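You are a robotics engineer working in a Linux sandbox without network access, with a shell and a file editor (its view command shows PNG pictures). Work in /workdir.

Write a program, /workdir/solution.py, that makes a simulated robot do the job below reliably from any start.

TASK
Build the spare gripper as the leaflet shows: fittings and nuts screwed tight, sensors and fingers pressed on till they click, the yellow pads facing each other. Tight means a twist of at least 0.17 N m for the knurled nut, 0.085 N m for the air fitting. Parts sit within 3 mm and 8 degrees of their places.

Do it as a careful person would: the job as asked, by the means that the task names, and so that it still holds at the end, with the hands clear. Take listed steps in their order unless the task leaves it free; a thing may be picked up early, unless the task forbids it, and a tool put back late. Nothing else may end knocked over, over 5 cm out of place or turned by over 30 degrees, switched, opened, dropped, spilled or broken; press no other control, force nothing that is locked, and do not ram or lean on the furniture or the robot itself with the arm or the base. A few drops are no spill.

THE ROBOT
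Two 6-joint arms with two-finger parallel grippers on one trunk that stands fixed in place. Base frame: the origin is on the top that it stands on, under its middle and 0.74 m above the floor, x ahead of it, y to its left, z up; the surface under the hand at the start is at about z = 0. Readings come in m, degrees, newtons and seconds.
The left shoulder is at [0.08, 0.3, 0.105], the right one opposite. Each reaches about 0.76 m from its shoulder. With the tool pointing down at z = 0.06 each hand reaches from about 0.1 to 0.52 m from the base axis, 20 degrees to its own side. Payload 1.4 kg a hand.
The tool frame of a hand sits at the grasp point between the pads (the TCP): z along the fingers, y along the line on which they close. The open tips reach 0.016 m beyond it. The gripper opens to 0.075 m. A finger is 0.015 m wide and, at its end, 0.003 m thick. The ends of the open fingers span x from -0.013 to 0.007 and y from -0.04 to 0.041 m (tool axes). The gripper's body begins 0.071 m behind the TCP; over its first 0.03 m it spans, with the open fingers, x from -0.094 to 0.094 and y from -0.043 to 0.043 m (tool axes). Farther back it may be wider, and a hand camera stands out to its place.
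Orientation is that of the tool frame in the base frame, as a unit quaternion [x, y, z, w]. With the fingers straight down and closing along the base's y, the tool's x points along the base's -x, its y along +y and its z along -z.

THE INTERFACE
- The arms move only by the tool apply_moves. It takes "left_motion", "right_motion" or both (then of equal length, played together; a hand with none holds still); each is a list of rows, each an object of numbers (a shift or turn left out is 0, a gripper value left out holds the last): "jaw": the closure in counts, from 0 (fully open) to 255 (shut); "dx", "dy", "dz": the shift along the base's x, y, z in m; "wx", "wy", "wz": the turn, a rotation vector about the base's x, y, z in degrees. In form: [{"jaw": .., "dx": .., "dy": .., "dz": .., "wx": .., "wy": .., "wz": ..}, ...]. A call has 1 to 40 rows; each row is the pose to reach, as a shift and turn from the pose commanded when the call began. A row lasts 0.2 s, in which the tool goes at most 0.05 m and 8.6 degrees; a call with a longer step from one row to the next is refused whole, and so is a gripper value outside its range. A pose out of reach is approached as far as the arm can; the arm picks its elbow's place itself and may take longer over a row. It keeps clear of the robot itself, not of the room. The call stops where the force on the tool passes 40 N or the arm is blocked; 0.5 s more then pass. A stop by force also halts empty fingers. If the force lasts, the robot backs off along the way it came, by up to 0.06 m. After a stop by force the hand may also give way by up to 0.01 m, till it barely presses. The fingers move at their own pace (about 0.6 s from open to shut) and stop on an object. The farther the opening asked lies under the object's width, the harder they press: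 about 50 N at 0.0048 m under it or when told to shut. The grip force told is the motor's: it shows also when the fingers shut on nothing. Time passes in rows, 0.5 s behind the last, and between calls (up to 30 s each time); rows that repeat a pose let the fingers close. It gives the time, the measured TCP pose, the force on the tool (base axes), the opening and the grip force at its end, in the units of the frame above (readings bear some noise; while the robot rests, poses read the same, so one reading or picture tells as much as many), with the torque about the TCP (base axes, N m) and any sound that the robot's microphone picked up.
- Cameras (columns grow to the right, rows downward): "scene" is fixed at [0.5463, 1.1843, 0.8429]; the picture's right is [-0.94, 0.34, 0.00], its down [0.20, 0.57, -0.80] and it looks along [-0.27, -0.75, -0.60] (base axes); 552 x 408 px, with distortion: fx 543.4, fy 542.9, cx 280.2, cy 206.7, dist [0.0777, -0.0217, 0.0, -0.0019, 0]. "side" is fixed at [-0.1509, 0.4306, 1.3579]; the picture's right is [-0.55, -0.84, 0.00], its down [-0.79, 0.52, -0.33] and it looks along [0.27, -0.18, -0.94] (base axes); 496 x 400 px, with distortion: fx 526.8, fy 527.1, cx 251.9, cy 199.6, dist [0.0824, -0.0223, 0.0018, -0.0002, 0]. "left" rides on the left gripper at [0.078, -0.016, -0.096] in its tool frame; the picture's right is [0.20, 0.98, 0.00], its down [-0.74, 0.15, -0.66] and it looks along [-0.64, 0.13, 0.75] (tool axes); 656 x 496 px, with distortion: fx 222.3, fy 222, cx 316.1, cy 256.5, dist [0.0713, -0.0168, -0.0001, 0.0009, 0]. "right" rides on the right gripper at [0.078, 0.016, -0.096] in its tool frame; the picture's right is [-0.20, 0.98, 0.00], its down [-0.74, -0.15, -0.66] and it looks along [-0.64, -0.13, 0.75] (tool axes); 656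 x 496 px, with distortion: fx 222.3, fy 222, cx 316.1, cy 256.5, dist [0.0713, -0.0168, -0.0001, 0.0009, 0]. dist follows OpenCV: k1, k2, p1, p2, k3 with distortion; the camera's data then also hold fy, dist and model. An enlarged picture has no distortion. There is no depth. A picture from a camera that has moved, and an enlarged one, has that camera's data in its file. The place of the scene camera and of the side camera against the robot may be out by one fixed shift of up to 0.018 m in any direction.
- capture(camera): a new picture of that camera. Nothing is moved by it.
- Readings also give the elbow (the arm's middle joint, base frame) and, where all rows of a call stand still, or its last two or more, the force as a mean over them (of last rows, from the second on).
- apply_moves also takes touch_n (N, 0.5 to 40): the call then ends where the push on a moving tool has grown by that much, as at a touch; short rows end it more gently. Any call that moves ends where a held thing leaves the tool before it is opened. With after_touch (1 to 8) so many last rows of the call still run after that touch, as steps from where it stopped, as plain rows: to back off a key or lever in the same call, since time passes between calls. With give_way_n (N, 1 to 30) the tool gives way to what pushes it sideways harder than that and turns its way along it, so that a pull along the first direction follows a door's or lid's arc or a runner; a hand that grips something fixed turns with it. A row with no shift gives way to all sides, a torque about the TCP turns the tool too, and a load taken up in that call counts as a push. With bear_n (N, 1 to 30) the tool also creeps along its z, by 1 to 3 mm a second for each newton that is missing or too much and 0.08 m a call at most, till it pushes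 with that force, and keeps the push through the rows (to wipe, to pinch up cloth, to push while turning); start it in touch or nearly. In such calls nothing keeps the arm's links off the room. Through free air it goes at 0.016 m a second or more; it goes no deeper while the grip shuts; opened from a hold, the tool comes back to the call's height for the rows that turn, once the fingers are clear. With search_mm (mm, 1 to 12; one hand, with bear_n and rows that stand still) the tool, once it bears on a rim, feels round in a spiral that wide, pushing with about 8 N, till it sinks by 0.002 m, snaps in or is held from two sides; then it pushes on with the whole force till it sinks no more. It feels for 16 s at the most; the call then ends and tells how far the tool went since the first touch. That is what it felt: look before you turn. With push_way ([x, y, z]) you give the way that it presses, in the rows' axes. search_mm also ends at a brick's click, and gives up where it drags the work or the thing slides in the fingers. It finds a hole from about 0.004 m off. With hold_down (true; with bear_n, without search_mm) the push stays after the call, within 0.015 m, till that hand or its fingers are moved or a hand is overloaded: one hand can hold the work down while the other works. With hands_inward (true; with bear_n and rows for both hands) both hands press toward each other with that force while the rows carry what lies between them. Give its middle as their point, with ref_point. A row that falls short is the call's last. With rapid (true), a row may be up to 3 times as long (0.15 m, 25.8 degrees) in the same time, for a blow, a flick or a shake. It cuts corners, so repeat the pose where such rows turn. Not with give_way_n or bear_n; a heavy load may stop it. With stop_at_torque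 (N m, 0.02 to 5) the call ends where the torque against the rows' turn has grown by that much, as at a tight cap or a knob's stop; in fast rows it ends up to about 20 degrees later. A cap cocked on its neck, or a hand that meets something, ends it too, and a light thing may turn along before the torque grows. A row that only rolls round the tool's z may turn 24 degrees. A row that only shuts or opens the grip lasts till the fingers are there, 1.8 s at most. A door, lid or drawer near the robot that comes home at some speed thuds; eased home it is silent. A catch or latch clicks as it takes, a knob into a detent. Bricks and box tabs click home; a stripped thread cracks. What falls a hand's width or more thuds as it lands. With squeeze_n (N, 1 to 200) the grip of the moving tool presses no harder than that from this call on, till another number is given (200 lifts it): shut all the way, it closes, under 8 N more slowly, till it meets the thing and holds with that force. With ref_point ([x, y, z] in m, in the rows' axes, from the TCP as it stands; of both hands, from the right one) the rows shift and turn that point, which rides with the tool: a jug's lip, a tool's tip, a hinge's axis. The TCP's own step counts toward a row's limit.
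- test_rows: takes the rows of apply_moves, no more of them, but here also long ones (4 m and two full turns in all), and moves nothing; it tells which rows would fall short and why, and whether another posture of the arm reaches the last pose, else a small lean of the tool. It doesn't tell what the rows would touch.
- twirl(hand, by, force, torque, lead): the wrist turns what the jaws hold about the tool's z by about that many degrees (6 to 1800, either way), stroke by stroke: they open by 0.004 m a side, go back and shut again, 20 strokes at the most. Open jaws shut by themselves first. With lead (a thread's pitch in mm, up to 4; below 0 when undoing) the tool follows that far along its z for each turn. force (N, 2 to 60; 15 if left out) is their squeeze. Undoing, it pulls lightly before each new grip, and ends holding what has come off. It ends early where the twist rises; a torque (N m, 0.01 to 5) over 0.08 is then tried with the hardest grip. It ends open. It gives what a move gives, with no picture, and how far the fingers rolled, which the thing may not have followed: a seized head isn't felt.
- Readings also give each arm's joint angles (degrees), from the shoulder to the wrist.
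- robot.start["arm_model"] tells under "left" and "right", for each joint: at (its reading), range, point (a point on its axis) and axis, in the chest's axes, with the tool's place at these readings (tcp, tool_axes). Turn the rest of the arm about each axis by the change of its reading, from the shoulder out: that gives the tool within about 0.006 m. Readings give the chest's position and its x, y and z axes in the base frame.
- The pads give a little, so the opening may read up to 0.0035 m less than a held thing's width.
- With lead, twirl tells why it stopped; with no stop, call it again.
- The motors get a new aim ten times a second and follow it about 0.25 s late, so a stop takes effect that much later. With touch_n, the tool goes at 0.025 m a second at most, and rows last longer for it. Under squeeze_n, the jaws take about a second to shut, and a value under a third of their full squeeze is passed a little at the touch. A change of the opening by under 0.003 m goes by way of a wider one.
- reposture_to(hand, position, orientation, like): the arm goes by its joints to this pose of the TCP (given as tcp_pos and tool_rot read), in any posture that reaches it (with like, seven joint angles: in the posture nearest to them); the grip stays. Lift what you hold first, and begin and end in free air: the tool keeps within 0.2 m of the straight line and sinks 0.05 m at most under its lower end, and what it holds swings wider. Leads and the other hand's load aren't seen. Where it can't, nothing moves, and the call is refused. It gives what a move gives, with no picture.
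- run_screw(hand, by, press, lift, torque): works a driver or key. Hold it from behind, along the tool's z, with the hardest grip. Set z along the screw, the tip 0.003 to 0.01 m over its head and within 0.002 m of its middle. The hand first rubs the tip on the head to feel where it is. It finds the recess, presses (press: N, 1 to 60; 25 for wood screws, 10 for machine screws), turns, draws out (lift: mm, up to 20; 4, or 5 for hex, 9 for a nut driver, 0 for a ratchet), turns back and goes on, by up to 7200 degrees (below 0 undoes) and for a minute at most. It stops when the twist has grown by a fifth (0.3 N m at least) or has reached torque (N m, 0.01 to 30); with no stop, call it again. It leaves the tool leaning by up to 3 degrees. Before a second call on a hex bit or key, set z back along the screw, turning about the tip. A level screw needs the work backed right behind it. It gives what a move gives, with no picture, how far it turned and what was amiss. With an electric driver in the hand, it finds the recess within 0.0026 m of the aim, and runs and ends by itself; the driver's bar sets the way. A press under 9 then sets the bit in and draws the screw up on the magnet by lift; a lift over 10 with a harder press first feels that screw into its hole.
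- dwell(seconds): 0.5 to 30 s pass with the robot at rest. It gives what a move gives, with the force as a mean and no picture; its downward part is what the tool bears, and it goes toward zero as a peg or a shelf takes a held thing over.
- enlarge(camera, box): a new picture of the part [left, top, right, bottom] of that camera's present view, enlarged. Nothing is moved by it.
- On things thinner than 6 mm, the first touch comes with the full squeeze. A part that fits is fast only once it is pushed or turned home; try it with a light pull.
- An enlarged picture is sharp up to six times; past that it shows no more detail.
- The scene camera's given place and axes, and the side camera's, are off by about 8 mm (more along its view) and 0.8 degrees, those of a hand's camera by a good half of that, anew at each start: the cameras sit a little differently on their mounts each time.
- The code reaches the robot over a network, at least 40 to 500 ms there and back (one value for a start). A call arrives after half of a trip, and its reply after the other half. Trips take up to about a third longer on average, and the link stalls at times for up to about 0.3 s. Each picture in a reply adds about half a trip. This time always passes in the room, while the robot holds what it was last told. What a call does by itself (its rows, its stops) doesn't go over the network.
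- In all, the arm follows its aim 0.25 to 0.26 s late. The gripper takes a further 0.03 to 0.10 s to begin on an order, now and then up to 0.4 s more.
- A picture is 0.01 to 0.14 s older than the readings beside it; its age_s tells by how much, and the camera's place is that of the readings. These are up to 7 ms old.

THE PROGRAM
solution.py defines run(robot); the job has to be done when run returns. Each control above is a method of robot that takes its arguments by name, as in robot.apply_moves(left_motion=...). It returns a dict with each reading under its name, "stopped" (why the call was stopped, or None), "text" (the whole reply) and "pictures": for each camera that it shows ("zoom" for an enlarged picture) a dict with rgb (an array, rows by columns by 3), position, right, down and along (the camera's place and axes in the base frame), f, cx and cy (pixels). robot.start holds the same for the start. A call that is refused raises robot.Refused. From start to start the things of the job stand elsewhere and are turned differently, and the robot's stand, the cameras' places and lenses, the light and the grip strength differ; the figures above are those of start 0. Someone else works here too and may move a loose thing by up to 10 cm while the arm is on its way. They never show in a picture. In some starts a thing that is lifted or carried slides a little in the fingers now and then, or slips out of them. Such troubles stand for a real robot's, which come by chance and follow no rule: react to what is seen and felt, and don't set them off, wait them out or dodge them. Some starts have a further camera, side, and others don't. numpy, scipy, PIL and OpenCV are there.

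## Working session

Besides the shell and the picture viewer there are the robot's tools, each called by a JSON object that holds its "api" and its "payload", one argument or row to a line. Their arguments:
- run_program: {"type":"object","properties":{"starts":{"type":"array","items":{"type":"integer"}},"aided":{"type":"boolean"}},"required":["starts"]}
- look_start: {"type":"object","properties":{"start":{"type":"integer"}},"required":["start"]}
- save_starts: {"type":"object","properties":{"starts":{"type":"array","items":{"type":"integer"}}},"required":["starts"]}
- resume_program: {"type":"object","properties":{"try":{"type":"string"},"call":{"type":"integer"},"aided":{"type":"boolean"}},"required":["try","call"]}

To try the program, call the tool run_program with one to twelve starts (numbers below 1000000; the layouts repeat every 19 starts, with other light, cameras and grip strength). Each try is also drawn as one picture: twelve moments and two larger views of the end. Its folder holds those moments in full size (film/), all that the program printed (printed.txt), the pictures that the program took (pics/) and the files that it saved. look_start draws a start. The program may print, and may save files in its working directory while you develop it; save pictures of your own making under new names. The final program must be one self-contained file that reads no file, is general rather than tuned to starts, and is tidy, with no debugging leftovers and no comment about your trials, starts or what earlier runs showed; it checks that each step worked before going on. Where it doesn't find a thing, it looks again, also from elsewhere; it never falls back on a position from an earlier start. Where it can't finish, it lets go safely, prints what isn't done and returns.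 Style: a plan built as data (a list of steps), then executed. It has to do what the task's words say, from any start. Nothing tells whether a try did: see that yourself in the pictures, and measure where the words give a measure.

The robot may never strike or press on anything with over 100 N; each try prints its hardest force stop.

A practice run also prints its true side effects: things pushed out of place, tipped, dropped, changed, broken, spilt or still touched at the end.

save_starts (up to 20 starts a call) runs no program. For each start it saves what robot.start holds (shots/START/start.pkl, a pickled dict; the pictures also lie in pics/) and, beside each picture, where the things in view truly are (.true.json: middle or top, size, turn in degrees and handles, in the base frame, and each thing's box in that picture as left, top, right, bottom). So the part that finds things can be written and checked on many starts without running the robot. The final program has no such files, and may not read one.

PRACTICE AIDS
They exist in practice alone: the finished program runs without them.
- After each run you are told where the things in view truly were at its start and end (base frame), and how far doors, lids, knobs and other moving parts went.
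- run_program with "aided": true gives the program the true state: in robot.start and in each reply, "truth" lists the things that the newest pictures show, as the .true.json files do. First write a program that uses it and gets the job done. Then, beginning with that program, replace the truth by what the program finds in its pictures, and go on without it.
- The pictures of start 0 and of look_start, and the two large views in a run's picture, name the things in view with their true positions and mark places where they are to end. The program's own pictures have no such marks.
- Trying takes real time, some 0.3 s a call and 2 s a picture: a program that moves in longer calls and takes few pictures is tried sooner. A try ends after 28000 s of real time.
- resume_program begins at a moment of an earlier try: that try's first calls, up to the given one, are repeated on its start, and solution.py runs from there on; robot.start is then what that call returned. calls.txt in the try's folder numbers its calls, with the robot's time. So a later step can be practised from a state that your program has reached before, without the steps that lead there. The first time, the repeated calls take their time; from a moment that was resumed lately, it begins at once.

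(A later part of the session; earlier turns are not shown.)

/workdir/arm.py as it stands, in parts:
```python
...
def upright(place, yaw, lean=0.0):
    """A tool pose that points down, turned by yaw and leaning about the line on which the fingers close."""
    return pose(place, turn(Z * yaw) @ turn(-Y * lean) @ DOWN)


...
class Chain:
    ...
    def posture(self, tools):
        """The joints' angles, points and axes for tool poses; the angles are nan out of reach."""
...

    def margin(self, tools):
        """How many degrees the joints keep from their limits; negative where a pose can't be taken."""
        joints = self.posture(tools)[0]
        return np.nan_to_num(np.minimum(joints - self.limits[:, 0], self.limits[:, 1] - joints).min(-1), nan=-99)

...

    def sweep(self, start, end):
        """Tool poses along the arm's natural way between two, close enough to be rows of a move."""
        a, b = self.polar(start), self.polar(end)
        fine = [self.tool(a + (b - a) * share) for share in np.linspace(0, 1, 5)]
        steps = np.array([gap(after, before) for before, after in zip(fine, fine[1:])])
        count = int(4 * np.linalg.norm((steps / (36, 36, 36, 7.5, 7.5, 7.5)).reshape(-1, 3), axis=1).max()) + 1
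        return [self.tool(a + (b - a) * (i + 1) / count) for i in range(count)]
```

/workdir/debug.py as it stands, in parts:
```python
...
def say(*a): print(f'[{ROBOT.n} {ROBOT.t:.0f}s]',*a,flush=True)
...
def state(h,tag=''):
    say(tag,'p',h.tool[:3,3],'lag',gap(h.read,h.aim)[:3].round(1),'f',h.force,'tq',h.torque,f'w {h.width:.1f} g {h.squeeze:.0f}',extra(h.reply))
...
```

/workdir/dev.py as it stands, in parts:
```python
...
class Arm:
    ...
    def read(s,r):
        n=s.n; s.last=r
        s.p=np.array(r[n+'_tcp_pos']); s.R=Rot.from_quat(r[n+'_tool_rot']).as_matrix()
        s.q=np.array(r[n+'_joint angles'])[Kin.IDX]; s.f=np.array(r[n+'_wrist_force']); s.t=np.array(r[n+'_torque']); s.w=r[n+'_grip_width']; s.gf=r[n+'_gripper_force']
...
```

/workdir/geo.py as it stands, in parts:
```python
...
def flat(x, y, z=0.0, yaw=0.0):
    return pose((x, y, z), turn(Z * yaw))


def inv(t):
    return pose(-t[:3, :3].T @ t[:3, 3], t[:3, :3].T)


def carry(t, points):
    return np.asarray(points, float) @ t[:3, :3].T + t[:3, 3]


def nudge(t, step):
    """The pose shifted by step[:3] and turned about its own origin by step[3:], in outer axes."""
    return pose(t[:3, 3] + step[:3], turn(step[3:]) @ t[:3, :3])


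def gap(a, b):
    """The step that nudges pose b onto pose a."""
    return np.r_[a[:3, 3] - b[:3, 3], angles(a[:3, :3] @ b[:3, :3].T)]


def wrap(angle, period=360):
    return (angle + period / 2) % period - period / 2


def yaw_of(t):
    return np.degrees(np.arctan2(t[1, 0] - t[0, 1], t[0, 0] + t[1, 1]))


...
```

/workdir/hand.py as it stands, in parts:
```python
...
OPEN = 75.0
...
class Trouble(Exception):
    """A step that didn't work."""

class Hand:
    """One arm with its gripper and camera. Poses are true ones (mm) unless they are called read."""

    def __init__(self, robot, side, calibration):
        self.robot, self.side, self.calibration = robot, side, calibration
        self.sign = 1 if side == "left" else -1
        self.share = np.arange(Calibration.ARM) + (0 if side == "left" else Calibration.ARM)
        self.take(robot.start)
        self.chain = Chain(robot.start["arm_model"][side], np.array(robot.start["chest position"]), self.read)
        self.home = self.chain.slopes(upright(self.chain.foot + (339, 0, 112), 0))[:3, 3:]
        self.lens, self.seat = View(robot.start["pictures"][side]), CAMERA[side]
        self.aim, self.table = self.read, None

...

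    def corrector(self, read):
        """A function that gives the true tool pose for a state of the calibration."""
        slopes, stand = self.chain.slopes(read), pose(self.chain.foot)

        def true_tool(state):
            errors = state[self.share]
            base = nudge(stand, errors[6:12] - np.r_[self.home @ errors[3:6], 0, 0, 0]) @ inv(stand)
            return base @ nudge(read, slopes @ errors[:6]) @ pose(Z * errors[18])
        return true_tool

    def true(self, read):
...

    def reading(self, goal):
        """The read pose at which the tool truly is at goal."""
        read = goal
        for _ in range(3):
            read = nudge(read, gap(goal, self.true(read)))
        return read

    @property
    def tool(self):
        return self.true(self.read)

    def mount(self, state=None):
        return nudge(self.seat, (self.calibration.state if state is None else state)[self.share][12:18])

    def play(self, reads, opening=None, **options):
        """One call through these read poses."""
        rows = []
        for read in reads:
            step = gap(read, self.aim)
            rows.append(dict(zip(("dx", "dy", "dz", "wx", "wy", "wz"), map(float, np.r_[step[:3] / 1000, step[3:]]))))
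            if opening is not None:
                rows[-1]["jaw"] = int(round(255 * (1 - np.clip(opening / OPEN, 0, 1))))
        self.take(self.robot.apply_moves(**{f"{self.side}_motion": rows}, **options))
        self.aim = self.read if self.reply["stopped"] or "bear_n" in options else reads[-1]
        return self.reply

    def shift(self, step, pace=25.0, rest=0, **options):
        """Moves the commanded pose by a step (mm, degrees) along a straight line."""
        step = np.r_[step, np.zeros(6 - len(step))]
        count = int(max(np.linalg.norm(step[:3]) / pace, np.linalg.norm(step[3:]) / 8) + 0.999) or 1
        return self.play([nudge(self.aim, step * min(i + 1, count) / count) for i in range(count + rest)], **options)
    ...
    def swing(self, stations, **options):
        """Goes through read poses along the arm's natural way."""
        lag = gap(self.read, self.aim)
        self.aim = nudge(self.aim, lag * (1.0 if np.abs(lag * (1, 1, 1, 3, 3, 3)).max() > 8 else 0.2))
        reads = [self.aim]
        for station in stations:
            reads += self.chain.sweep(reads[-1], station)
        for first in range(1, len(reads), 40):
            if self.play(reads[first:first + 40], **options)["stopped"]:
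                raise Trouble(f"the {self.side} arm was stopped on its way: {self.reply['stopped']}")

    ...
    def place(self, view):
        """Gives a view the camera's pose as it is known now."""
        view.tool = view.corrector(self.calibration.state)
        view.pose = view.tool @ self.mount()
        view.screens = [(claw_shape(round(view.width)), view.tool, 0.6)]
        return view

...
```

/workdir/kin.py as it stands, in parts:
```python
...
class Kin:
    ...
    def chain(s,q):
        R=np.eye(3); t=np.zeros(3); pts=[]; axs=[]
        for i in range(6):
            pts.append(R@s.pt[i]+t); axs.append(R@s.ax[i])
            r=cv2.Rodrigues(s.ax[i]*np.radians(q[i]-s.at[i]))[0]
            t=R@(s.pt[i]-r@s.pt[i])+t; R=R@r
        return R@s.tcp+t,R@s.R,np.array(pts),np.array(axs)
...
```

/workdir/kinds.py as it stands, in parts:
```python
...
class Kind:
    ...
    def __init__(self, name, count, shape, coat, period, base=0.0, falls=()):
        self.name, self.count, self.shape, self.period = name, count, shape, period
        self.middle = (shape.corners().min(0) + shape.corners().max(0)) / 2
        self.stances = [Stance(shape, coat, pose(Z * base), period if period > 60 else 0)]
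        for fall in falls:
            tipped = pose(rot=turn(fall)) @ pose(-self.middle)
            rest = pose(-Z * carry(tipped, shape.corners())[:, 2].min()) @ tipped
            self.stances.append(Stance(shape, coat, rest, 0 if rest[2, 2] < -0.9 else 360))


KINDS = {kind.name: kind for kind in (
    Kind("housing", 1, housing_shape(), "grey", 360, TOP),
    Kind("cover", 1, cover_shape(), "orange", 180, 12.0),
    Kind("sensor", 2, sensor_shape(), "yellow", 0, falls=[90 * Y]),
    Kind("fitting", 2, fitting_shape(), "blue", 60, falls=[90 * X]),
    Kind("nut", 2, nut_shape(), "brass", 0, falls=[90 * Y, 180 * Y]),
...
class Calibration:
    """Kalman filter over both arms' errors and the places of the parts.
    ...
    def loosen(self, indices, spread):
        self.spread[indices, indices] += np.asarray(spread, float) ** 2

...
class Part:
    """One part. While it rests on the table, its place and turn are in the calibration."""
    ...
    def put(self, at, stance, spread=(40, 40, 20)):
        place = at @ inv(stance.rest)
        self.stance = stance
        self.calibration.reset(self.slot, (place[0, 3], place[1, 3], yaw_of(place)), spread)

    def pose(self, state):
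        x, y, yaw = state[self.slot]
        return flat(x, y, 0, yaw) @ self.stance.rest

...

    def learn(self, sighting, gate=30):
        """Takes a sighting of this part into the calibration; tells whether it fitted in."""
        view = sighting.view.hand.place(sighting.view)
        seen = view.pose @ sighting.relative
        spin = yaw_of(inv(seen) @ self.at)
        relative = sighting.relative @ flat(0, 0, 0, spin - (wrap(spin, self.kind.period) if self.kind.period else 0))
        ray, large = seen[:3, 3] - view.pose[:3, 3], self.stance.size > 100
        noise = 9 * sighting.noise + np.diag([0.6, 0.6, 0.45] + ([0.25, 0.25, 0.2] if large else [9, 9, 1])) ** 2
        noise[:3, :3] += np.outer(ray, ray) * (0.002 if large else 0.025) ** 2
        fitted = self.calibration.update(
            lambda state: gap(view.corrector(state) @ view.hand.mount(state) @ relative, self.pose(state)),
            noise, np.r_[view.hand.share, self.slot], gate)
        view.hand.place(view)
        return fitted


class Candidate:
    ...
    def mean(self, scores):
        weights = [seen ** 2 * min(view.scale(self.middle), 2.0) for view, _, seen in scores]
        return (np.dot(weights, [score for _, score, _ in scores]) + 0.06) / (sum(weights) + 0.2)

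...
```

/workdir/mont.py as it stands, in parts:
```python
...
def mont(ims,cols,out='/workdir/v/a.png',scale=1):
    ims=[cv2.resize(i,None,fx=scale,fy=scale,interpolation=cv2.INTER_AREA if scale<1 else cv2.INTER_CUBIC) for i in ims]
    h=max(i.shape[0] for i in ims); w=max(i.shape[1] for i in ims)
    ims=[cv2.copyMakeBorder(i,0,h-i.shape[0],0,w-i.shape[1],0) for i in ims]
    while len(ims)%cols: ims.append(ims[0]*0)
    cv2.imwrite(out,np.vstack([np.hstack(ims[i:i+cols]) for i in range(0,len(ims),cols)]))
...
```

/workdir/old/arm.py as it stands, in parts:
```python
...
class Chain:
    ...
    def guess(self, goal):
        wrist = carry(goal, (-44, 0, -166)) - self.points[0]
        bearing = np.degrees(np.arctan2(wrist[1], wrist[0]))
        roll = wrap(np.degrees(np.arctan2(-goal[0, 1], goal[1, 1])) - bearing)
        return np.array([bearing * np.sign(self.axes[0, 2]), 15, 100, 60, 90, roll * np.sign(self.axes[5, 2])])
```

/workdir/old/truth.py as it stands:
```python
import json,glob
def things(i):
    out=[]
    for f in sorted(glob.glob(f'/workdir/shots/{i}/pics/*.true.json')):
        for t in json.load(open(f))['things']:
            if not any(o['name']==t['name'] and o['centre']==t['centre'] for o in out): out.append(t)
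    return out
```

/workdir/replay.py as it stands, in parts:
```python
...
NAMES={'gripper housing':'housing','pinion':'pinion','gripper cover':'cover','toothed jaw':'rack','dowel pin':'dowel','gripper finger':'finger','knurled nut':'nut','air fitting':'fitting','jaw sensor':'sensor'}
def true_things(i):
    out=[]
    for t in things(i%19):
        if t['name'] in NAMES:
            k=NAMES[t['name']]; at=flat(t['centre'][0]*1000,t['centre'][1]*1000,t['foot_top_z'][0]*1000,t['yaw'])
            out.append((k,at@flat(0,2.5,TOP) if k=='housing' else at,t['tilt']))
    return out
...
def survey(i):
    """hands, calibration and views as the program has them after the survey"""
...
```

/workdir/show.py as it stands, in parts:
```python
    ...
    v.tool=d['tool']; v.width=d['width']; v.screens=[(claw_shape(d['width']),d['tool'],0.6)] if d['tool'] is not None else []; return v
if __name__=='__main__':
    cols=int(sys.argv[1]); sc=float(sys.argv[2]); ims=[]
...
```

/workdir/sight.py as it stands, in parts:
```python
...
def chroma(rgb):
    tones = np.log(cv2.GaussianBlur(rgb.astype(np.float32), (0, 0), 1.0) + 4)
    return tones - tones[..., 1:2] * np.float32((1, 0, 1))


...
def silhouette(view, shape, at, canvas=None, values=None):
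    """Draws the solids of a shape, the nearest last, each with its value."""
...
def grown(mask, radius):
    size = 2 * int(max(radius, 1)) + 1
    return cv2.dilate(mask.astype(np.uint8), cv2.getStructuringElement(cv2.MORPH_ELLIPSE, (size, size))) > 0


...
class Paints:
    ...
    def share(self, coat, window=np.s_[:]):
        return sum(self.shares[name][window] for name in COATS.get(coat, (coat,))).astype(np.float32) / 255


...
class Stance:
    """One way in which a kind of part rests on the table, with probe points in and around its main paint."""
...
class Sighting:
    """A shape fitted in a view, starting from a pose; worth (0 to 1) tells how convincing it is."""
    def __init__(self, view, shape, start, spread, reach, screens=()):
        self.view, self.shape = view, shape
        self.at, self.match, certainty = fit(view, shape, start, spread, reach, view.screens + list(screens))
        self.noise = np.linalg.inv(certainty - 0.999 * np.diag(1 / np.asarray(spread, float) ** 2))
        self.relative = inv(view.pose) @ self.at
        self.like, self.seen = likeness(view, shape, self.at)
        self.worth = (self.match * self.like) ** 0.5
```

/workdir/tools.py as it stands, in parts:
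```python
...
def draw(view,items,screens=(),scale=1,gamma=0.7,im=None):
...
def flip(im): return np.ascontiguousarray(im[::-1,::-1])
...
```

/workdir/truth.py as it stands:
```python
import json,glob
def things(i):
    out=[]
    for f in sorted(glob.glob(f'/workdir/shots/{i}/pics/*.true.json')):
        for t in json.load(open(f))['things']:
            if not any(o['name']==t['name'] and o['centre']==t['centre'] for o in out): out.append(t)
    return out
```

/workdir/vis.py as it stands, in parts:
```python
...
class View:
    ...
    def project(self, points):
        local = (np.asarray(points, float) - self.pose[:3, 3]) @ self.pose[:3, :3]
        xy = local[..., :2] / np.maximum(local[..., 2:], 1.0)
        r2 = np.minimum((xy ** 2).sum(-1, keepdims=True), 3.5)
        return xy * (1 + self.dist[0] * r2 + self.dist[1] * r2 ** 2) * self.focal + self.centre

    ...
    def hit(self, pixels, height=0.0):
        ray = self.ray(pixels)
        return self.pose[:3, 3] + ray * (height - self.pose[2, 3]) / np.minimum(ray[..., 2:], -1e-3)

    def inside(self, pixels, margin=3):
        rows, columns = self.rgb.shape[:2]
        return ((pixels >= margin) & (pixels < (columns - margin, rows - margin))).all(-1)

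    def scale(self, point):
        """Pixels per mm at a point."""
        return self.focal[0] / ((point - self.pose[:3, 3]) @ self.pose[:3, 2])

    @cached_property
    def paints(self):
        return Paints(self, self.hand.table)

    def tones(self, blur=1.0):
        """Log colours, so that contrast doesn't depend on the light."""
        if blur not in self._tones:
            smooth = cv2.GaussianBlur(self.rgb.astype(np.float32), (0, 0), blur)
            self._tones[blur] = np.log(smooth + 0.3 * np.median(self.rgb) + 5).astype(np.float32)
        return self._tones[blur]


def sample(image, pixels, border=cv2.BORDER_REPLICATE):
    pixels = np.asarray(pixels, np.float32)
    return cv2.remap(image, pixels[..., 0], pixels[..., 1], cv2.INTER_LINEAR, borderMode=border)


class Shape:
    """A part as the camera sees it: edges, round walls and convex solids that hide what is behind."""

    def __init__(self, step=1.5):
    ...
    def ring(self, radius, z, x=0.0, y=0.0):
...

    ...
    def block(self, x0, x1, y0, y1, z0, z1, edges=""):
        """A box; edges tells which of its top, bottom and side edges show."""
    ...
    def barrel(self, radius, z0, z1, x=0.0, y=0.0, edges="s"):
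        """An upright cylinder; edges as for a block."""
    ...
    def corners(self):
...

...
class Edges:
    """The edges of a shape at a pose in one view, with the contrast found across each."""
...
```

```bash
cd /workdir; python3 - <<'E'
s=open('hand.py').read()
s=s.replace('''    def corrector(self, read):
        """A function that gives the true tool pose for a state of the calibration."""
        slopes, stand = self.chain.slopes(read), pose(self.chain.foot)

        def true_tool(state):
            errors = state[self.share]
            base = nudge(stand, errors[6:12] - np.r_[self.home @ errors[3:6], 0, 0, 0]) @ inv(stand)
            return base @ nudge(read, slopes @ errors[:6]) @ pose(Z * errors[18])
        return true_tool
''','''    def stand(self, errors):
        foot = pose(self.chain.foot)
        return nudge(foot, errors[6:12] - np.r_[self.home @ errors[3:6], 0, 0, 0]) @ inv(foot)

    def corrector(self, read):
        """A function that gives the true tool pose for a state of the calibration."""
        slopes = self.chain.slopes(read)

        def true_tool(state):
            errors = state[self.share]
            return self.stand(errors) @ nudge(read, slopes @ errors[:6]) @ pose(Z * errors[18])
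        return true_tool

    def margin(self, tools):
        errors = self.calibration.state[self.share]
        return self.chain.margin(inv(self.stand(errors)) @ tools @ pose(-Z * errors[18]), errors[:6])

    def lifted(self, tool, by):
        """The pose so much higher, leaning outwards as far as the arm needs to get there."""
        across = self.chain.posture(tool)[2][1]
        tools = np.array([nudge(tool, np.r_[Z * by, -lean * across]) for lean in range(0, 46, 3)])
        return tools[np.argmax(np.minimum(self.margin(tools), 2))]
''')
s=s.replace("self.aim, self.table = self.read, None","self.aim, self.table, self.holding = self.read, None, 0.0")
s=s.replace('''class Hand:''','''class Dropped(Trouble):
    """A part has left the fingers."""


class Hand:''')
s=s.replace('''else reads[-1]
        return self.reply''','''else reads[-1]
        if opening:
            self.holding = 0.0
        if self.width < self.holding - 5:
            self.holding = 0.0
            raise Dropped(f"the part slipped out of the {self.side} hand")
        return self.reply''')
s=s.replace("reads += self.chain.sweep(reads[-1], station)","reads += self.chain.sweep(reads[-1], station) + [station]")
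open('hand.py','w').write(s)
s=open('arm.py').read()
s=s.replace("def margin(self, tools):","def margin(self, tools, offsets=0.0):").replace("joints = self.posture(tools)[0]\n","joints = self.posture(tools)[0] - offsets\n")
s=s.replace("def sweep(self, start, end):","def sweep(self, start, end, pace=1.0):").replace("axis=1).max()) + 1","axis=1).max() / pace) + 1").replace('close enough to be rows of a move."""','at pace 1 as the rows of a move."""')
open('arm.py','w').write(s)

s=open('vis.py').read()
s+='''

def likely_places(view, shape, at, span, screens, most=2):
    """The level shifts of a pose, by up to span mm, under which the shape's edges line up best with the picture's."""
    edges, middle = Edges(view, shape, at, 2, screens), carry(at, shape.corners().mean(0))
    if len(edges.points) < 10:
        return [at]
    step = max(span * view.scale(middle) / 12, 1.5)
    dx, dy = (cv2.Sobel(view.tones(), cv2.CV_32F, k, 1 - k) for k in (1, 0))
    xx, xy, yy = (cv2.GaussianBlur(cv2.transform(p, np.ones((1, 3))), (0, 0), 0.5 * step) for p in (dx * dx, dx * dy, dy * dy))
    grain = cv2.merge([xx - yy, 2 * xy]) / (xx + yy + 0.03)[..., None]
    shifts = np.mgrid[-12:13, -12:13].reshape(2, -1).T * step
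    pixels, (u, v) = edges.pixels[::len(edges.pixels) // 300 + 1], edges.normals[::len(edges.pixels) // 300 + 1].T
    scores = (sample(grain, pixels + shifts[:, None], cv2.BORDER_CONSTANT) * np.c_[u * u - v * v, 2 * u * v]).sum((1, 2))
    places = []
    for _ in range(most):
        best = shifts[scores.argmax()]
        places.append(pose(view.hit(view.project(middle) + best, middle[2]) - middle) @ at)
        scores[np.linalg.norm(shifts - best, axis=1) < 2.5 * step] = -np.inf
    return places
'''
open('vis.py','w').write(s)
s=open('sight.py').read()
s=s.replace('''        self.like, self.seen = likeness(view, shape, self.at)
        self.worth = (self.match * self.like) ** 0.5
''','''
    @cached_property
    def likeness(self):
        return likeness(self.view, self.shape, self.view.pose @ self.relative)

    @property
    def seen(self):
        return self.likeness[1]

    @property
    def worth(self):
        return (self.match * self.likeness[0]) ** 0.5


def seek(view, shape, guess, spread, span, screens=(), spins=(0,)):
    """The best sighting of a shape within span mm of a guess."""
    starts = [at for spin in spins
              for at in likely_places(view, shape, guess @ flat(0, 0, 0, spin), span, view.screens + list(screens))]
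    return max((Sighting(view, shape, at, spread, span / 8 + 1, screens) for at in starts), key=lambda s: s.match)
''')
open('sight.py','w').write(s)
s=open('kinds.py').read()
s=s.replace('''    def learn(self, sighting, gate=30):''','''    @property
    def middle(self):
        return carry(self.at, self.kind.middle)

    def learn(self, sighting, gate=30):''')
s=s.replace('''        spin = yaw_of(inv(seen) @ self.at)
        relative = sighting.relative @ flat(0, 0, 0, spin - (wrap(spin, self.kind.period) if self.kind.period else 0))
''','''        relative = sighting.relative @ self.kind.spin(seen, self.at)
''')
s=s.replace('''0 if rest[2, 2] < -0.9 else 360))
''','''0 if rest[2, 2] < -0.9 else 360))

    def spin(self, at, like):
        """The turn about the part's own axis that changes nothing of its looks and brings a pose nearest to another."""
        angle = yaw_of(inv(at) @ like)
        return flat(0, 0, 0, angle - (wrap(angle, self.period) if self.period else 0))
''')
open('kinds.py','w').write(s)
E
cat > room.py <<'E'
from hand import *

POLE = np.array([(-20, 0, z, 50.0) for z in range(0, 450, 40)])


@lru_cache
def gripper_balls(sign, opening):
    """Balls (x, y, z, radius) that fill a gripper with its camera, in the tool's frame."""
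    balls = [(88, -16 * sign, -108, 24), (50, -8 * sign, -118, 20), (-44, 0, -128, 40)]
    balls += [(x, y, -82, 22) for x in (-70, -42, -14) for y in (-30, 0, 30)]
    for k in (1, -1):
        balls += [(x, k * (opening / 2 + 12), -64, 12) for x in np.linspace(-76, -5, 6)]
        for z in (14, 10, 5, 0, -6, -13, -21, -30, -42):
            radius, back = np.interp(z, (-52, -13.5, 15.5), (11.8, 3.7, 1.5)), np.interp(z, (-52, 0, 15.5), (-62, -15, -4))
            count = int((6.5 - back) / (2 * radius + 2)) + 1
            balls += [(x, k * (opening / 2 + radius), z, radius) for x in np.linspace(back + radius, 6.5 - radius, count)]
    return np.array(balls, float)


def placed(tools, balls):
    centres = balls[:, :3] @ tools[:, :3, :3].transpose(0, 2, 1) + tools[:, None, :3, 3]
    return np.concatenate([centres, 0 * centres[..., :1] + balls[:, 3:]], -1)


def arm_balls(hand, tools):
    """For each tool pose, the balls of the foot and upper arm, and those of the forearm and wrist."""
    _, points, axes = hand.chain.posture(tools)

    def row(a, b, count, radius):
        return np.stack([np.c_[a + (b - a) * share, np.full(len(a), radius)] for share in np.linspace(0, 1, count)], 1)
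    foot, shoulder, elbow, knuckle, wrist, _ = points.transpose(1, 0, 2)
    return (np.hstack([row(foot + 20 * Z, shoulder, 3, 50), row(shoulder, elbow, 7, 33)]),
            np.hstack([row(elbow, knuckle, 7, 33), row(wrist, wrist + 55 * axes[:, 4], 2, 40)]))


def between(these, those):
    """The least gap between two sets of balls."""
    apart = np.linalg.norm(these[..., :, None, :3] - those[..., None, :, :3], axis=-1)
    return (apart - these[..., :, None, 3] - those[..., None, :, 3]).min((-2, -1))


class Clutter:
    """How high the unknown things stand: all room is taken but that through which bare table was seen."""
    CELL, CORNER, SIZE = 5.0, np.array([-150, -750]), (180, 300)
    LEVELS = (0, 15, 30, 45, 65, 90, 120, 150, 180, 220, 260, 300, 600)

    def __init__(self, views, parts):
        cells = np.c_[np.indices(self.SIZE).reshape(2, -1).T * self.CELL + self.CORNER, np.zeros(np.prod(self.SIZE))]
        heights, strange, masked = np.full(len(cells), 600.0), np.zeros(len(cells), bool), np.zeros(len(cells), bool)
        for view in views:
            known = grown(sum(silhouette(view, part.shape, part.at) for part in parts), 9)
            other = cv2.blur(view.paints.share("bare"), (5, 5)) < 0.5
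            bare = view.paints.free & ~grown(other, 4)
            marks = np.dstack([bare, view.paints.free & other & ~known, known]).astype(np.float32)
            for level in self.LEVELS[:-3]:
                points = cells + Z * level
                seen = sample(marks, view.project(points).reshape(*self.SIZE, 2), cv2.BORDER_CONSTANT).reshape(-1, 3) > 0.5
                seen &= ((points - view.pose[:3, 3]) @ view.pose[:3, 2:3] > 40) & (level < view.pose[2, 3] - 30)
                heights[seen[:, 0]] = np.minimum(heights[seen[:, 0]], level)
                if not level:
                    strange, masked = strange | seen[:, 1], masked | seen[:, 2]
        heights[masked & ~strange] = 0
        for part in parts:
            outline = cv2.convexHull(carry(part.at, part.shape.corners())[:, :2].astype(np.float32))
            under = cv2.fillConvexPoly(np.zeros(self.SIZE, np.uint8), self.cell(outline[:, 0])[:, ::-1].astype(np.int32), 1)
            heights[grown(under, 2).ravel()] = 0
        heights[~strange & (cells[:, 0] < 430) & (np.abs(cells[:, 1]) < 430)] = 0
        self.heights = cv2.morphologyEx(heights.reshape(self.SIZE), cv2.MORPH_OPEN, np.ones((2, 2)))
        self.spaces = [(cv2.distanceTransform(np.uint8(self.heights <= level), cv2.DIST_L2, 5) - 0.5) * self.CELL
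                       for level in self.LEVELS[:-1]]

    def cell(self, points):
        return np.clip(((points[..., :2] - self.CORNER) / self.CELL).round().astype(int), 0, np.subtract(self.SIZE, 1))

    def distance(self, points):
        rows, columns = np.moveaxis(self.cell(points), -1, 0)
        return np.min([np.hypot(space[rows, columns].clip(0), (points[..., 2] - top).clip(0))
                       for space, top in zip(self.spaces, self.LEVELS[1:])], 0)


class Room:
    """What stands on the table, and the arms' ways among it."""

    def __init__(self, robot):
        self.calibration = Calibration()
        self.hands = [Hand(robot, side, self.calibration) for side in ("left", "right")]
        self.parts, self.clutter = [], None

    def distance(self, points, skip=None):
        """How far points are from all things but one part; beyond 80 mm it isn't exact."""
        result = self.clutter.distance(points)
        for part in self.parts:
            near = np.linalg.norm(points - part.middle, axis=-1) < part.kind.reach + 80
            if part is not skip and near.any():
                result[near] = np.minimum(result[near], part.shape.distance(carry(inv(part.at), points[near])))
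        return result

    def clearance(self, hand, tools, opening, skip=None, load=np.zeros((0, 4))):
        """For each tool pose, the gap between the arm with its load and all things, and its height over the table."""
        gripper, (base, forearm) = gripper_balls(hand.sign, round(opening)), arm_balls(hand, tools)
        body = placed(tools, gripper[:12])
        balls = np.hstack([placed(tools, np.r_[gripper, load]), forearm])
        other = self.hands[self.hands[0] is hand]
        rest = np.vstack([POLE, *np.hstack([*arm_balls(other, other.tool[None]),
                                            placed(other.tool[None], gripper_balls(other.sign, OPEN)[:18])])])
        gaps = [(self.distance(balls[..., :3], skip) - balls[..., 3]).min(1),
                between(np.hstack([body, forearm]), rest) - 10, between(balls[:, :len(gripper):2], base)]
        return np.min(gaps, 0), (balls[..., 2] - balls[..., 3]).min(1)

    def travel(self, hand, goal, opening=None, load=np.zeros((0, 4))):
        """Takes the tool to a pose by the lowest way that keeps clear of everything."""
        ways = []
        for height, radius in [(h, r) for h in (0, 60, 80, 100, 120, 145, 170, 200) for r in (600, 330)]:
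            stations = [self.via(hand, end, height, radius) for end in (hand.tool, goal)] + [goal]
            tools = np.array(sum((hand.chain.sweep(a, b, 0.4) for a, b in zip([hand.tool] + stations, stations)), [hand.tool]))
            clear = np.minimum(*self.clearance(hand, tools, max(hand.width, opening or 0), load=load))
            away = [clear[end] - 2 + 0.3 * np.linalg.norm(tools[:, :3, 3] - tools[end, :3, 3], axis=1) for end in (0, -1)]
            spare = (clear - np.minimum(np.minimum(*away), 16)).min() - 50 * (hand.margin(tools[1:]).min() < -2)
            ways.append((spare, stations))
            if spare >= 0:
                break
        spare, stations = max(ways, key=lambda way: way[0])
        say("travel", hand.side, len(ways), round(spare, 1), goal[:3, 3])
        if spare < -14:
            raise Trouble(f"no clear way for the {hand.side} arm")
        self.calibration.loosen(hand.share[:6], 0.08)
        fresh = [b for a, b in zip([hand.tool] + stations, stations) if np.abs(gap(a, b)).max() > 0.1]
        hand.swing([hand.reading(station) for station in fresh or [goal]], opening=opening)

    @staticmethod
    def via(hand, tool, height, radius):
        polar = hand.chain.polar(tool)
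        polar[1] = min(polar[1], radius)
        return hand.lifted(hand.chain.tool(polar), max(height - tool[2, 3], 0))

    def park(self, hand):
        goal = upright((225, 320 * hand.sign, 165), 5 * hand.sign, 5)
        if np.abs(gap(goal, hand.tool)).max() > 30:
            self.travel(hand, goal)
E
python3 - <<'E'
s=open('/workdir/kinds.py').read()
s=s.replace('''        self.stances = [Stance(shape, coat, pose(Z * base)''','''        self.reach = np.linalg.norm(shape.corners() - self.middle, axis=1).max()
        self.stances = [Stance(shape, coat, pose(Z * base)''')
open('/workdir/kinds.py','w').write(s)
E
cat > t15.py <<'E'
from replay import *
from room import *
import sys,time
def true_room(i):
    hands,cal,views=survey(i); R=Room.__new__(Room); R.calibration=cal; R.hands=list(hands.values()); R.parts=[]
    for k,at,tilt in true_things(i):
        kind=KINDS[k]
        if tilt>45: continue
        p=Part(kind,cal); p.put(at,kind.stances[0],(.5,.5,.5)); R.parts.append(p)
    for name in('cover','sensor','nut','fitting','housing'):
      for p in R.parts:
        if p.kind.name==name:
          for v in views:
            v.hand.place(v)
            if v.inside(v.project(p.middle),10) and 60<v.focal[0]/v.scale(p.middle)<450:
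                s=seek(v,p.shape,p.at,(6,6,3,1,1,5),25)
                if s.worth>.55: p.learn(s)
    for v in views: v.hand.place(v)
    return R,views
if __name__=='__main__':
  ims=[]
  for i in map(int,sys.argv[1:]):
    R,views=true_room(i); t=time.time(); C=Clutter(views,R.parts); print(i,time.time()-t)
    im=cv2.applyColorMap(np.uint8(np.clip(np.sqrt(C.heights/300),0,1)*255),cv2.COLORMAP_JET); im[C.heights==0]=255; im=cv2.resize(im,None,fx=2,fy=2,interpolation=0)
    for t in things(i):
        c=np.array(t['centre'])*1000; sz=np.array(t['size'])*500; P=carry(flat(*c,t['yaw']),[(a*sz[0],b*sz[1],0) for a,b in((1,1),(1,-1),(-1,-1),(-1,1))])
        cv2.polylines(im,[((P[:,:2]-C.CORNER)/2.5+.5).round().astype(np.int32)[:,::-1]],True,(0,0,0) if t['name'] in NAMES else (255,0,255))
    im=flip(im); cv2.putText(im,str(i),(5,20),0,.7,(255,255,255),2); ims.append(im)
  mont(ims,3,scale=.85)
E
OMP_NUM_THREADS=1 python3 t15.py 0 1 2 3 4 5 7 8 9
```

```text
0 1.3323442935943604
1 1.0765738487243652
2 1.1076533794403076
3 1.330075979232788
4 1.3202342987060547
5 1.2144699096679688
7 1.2686092853546143
8 1.207603931427002
9 1.1495625972747803
```

View /workdir/v/a.png

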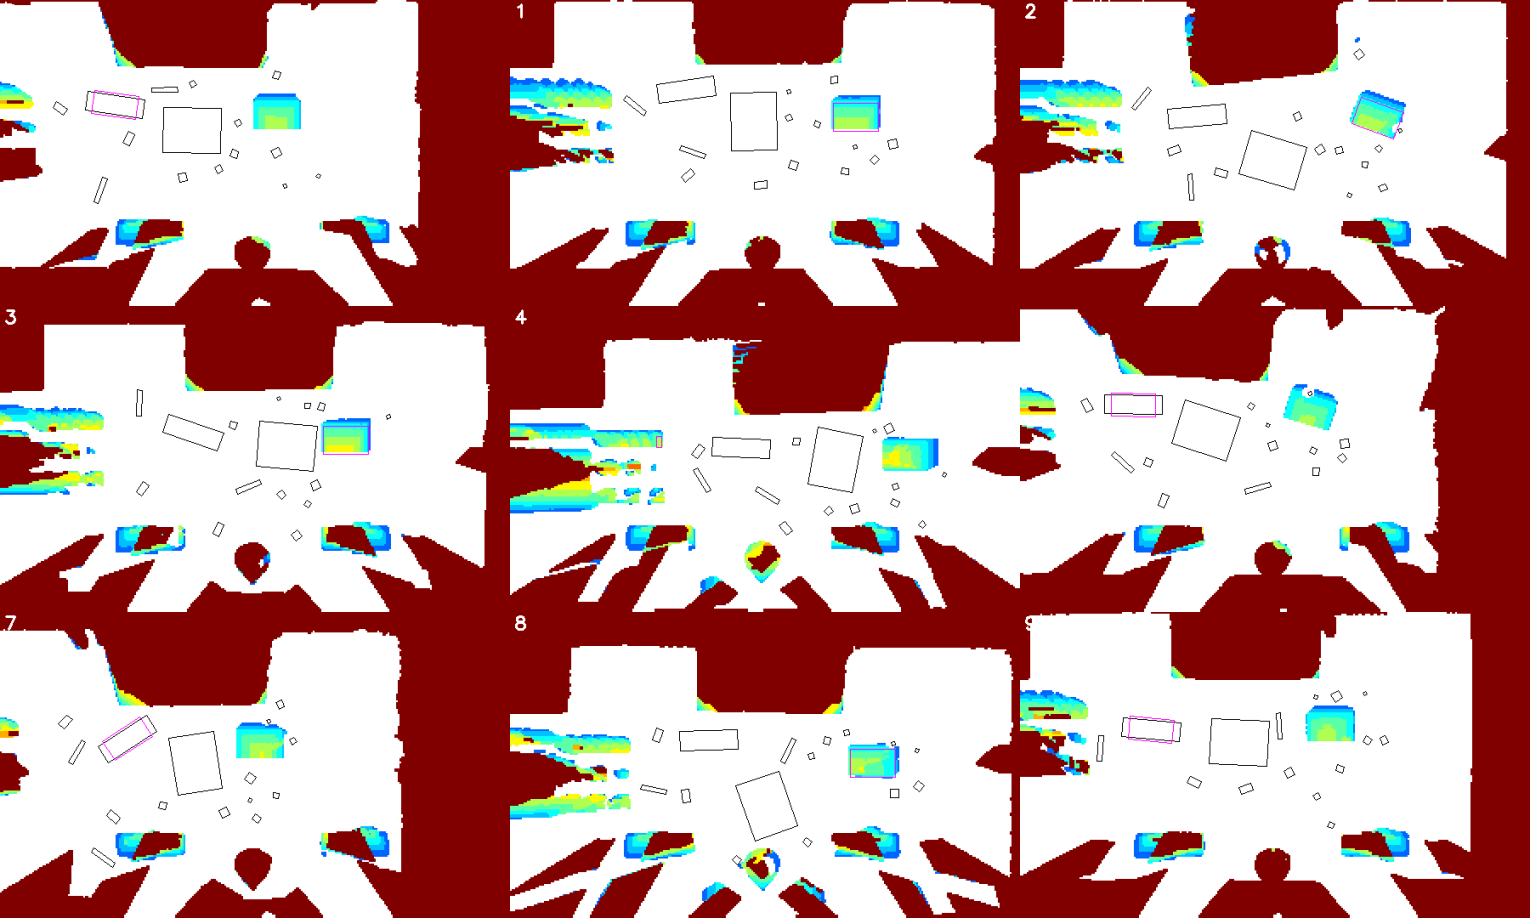

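```bash
cd /workdir; cat > t16.py <<'E'
from t15 import *
ims=[]
for i,pts in((8,[(-10,30,20),(400,-330,10)]),(2,[(380,-340,10)]),(7,[(0,450,10),(400,-290,10)])):
    hands,cal,views=survey(i)
    print([(t['name'],t['centre'],t['size'],t['yaw']) for t in things(i) if t['centre'][0]<.1 or t['name']=='pin holder'])
    for p in pts:
        p=np.array(p,float); V=sorted([v for v in views if v.inside(v.project(p),40) and v.scale(p)>0],key=lambda v:-v.scale(p))[:2]
        for v in V:
            c=v.project(p).astype(int); x0,y0=np.clip(c-(190,150),0,(656-380,502-300)); ims.append(flip(draw(v,[])[y0:y0+300,x0:x0+380]))
mont(ims,4,scale=1)
E
OMP_NUM_THREADS=1 python3 t16.py; ls shots/8/pics
```

```text
[('pinion', [0.018, 0.08, 0.013], [0.02, 0.02, 0.026], 46.0), ('air fitting', [0.071, -0.127, 0.018], [0.021, 0.018, 0.036], -128.0), ('pin holder', [0.303, -0.32, 0.013], [0.132, 0.084, 0.026], -90.0)]
[('pin holder', [0.4, -0.304, 0.013], [0.132, 0.084, 0.026], -110.0)]
[('toothed jaw', [0.025, 0.444, 0.018], [0.076, 0.014, 0.036], 54.0)]
000_left.json
000_left.png
000_left.true.json
000_right.json
000_right.png
000_right.true.json
000_scene.json
000_scene.png
000_scene.true.json
000_side.json
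000_side.png
000_side.true.json
```

View /workdir/v/a.png

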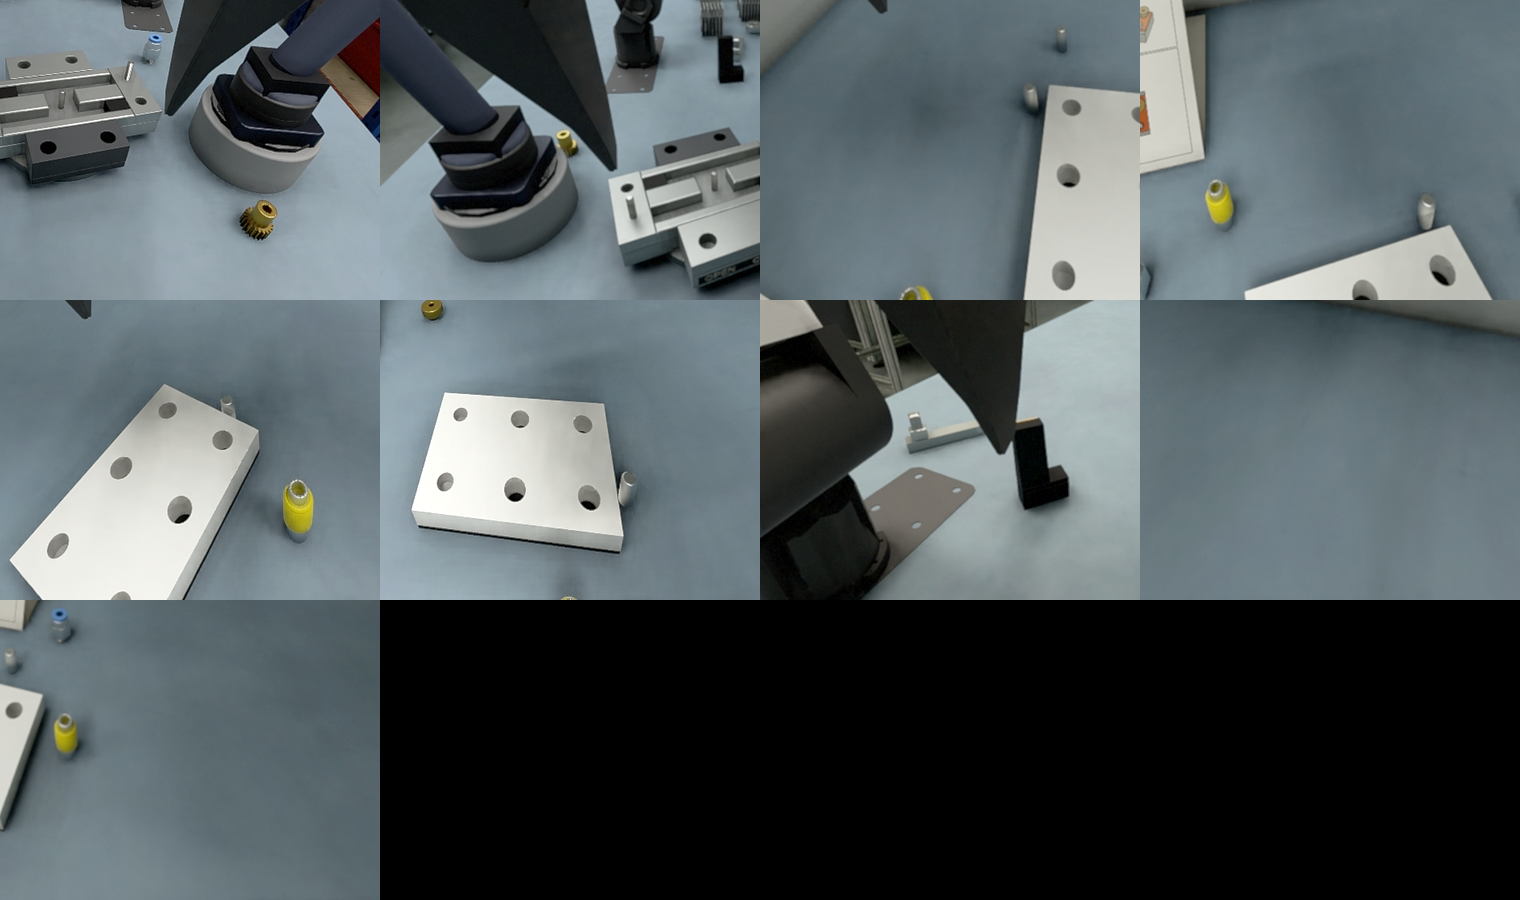

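```bash
cd /workdir; python3 -c "
from truth import things
for i in range(19): print(i,[(t['name'],t['size'],t['yaw']) for t in things(i) if t['name'] in('pin holder',)], {t['name'] for t in things(i)}-{'gripper housing','pinion','gripper cover','toothed jaw','dowel pin','gripper finger','knurled nut','air fitting','jaw sensor','pin holder','cover rest'})"
cat > t16.py <<'E'
from t15 import *
ims=[]
mast=Shape(2).barrel(50,0,30,-20,0,'stb').barrel(33,30,85,-20,0,'st').barrel(16,85,300,-20,0,'s')
hold=Shape(2).block(-66,66,-42,42,0,26,'tsb')
for x in(-48,0,48):
    for y in(-24,24): hold.ring(6.5,26,x,y)
for i in(8,3):
    R,views=true_room(i); t=[t for t in things(i) if t['name']=='pin holder'][0]; A=flat(t['centre'][0]*1000,t['centre'][1]*1000,0,t['yaw'])
    for p,sh,at in(((-20,0,40),mast,np.eye(4)),(A[:3,3],hold,A)):
        p=np.array(p,float); V=sorted([v for v in views if v.inside(v.project(p),40) and v.scale(p)>0],key=lambda v:-v.scale(p))[:3]
        for v in V:
            c=v.project(p).astype(int); x0,y0=np.clip(c-(190,150),0,(656-380,502-300)); ims.append(flip(draw(v,[(sh,at)])[y0:y0+300,x0:x0+380]))
            if sh is hold:
                m=cv2.erode(silhouette(v,sh,at),np.ones((9,9)))>0; ch=(chroma(v.rgb)-v.hand.table)[m]; print(np.percentile(ch,[10,50,90],axis=0).T[[1,0,2]].ravel())
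mont(ims,4,scale=1)
E
OMP_NUM_THREADS=1 python3 t16.py
```

```text
0 [] set()
1 [('pin holder', [0.132, 0.084, 0.026], -90.0)] set()
2 [('pin holder', [0.132, 0.084, 0.026], -110.0)] set()
3 [('pin holder', [0.132, 0.084, 0.026], -90.0)] set()
4 [] {'orange load plug'}
5 [] set()
6 [] {'yellow load plug'}
7 [] set()
8 [('pin holder', [0.132, 0.084, 0.026], -90.0)] set()
9 [] set()
10 [] set()
11 [] set()
12 [] set()
13 [] set()
14 [] set()
15 [('pin holder', [0.132, 0.084, 0.026], -90.0)] set()
16 [] set()
17 [] set()
18 [] set()
[ 0.34  0.67  0.75  0.17  0.17  0.17 -0.14 -0.13 -0.12]
[ 0.3   0.55  0.64  0.17  0.17  0.17 -0.14 -0.13 -0.12]
[-0.04  0.41  0.71  0.14  0.17  0.17 -0.15 -0.14 -0.12]
[ 0.37  0.58  0.65  0.14  0.15  0.15 -0.13 -0.11 -0.1 ]
[ 0.27  0.47  0.55  0.14  0.15  0.15 -0.13 -0.12 -0.11]
[ 0.3   0.63  0.7   0.12  0.14  0.15 -0.13 -0.1  -0.1 ]
```

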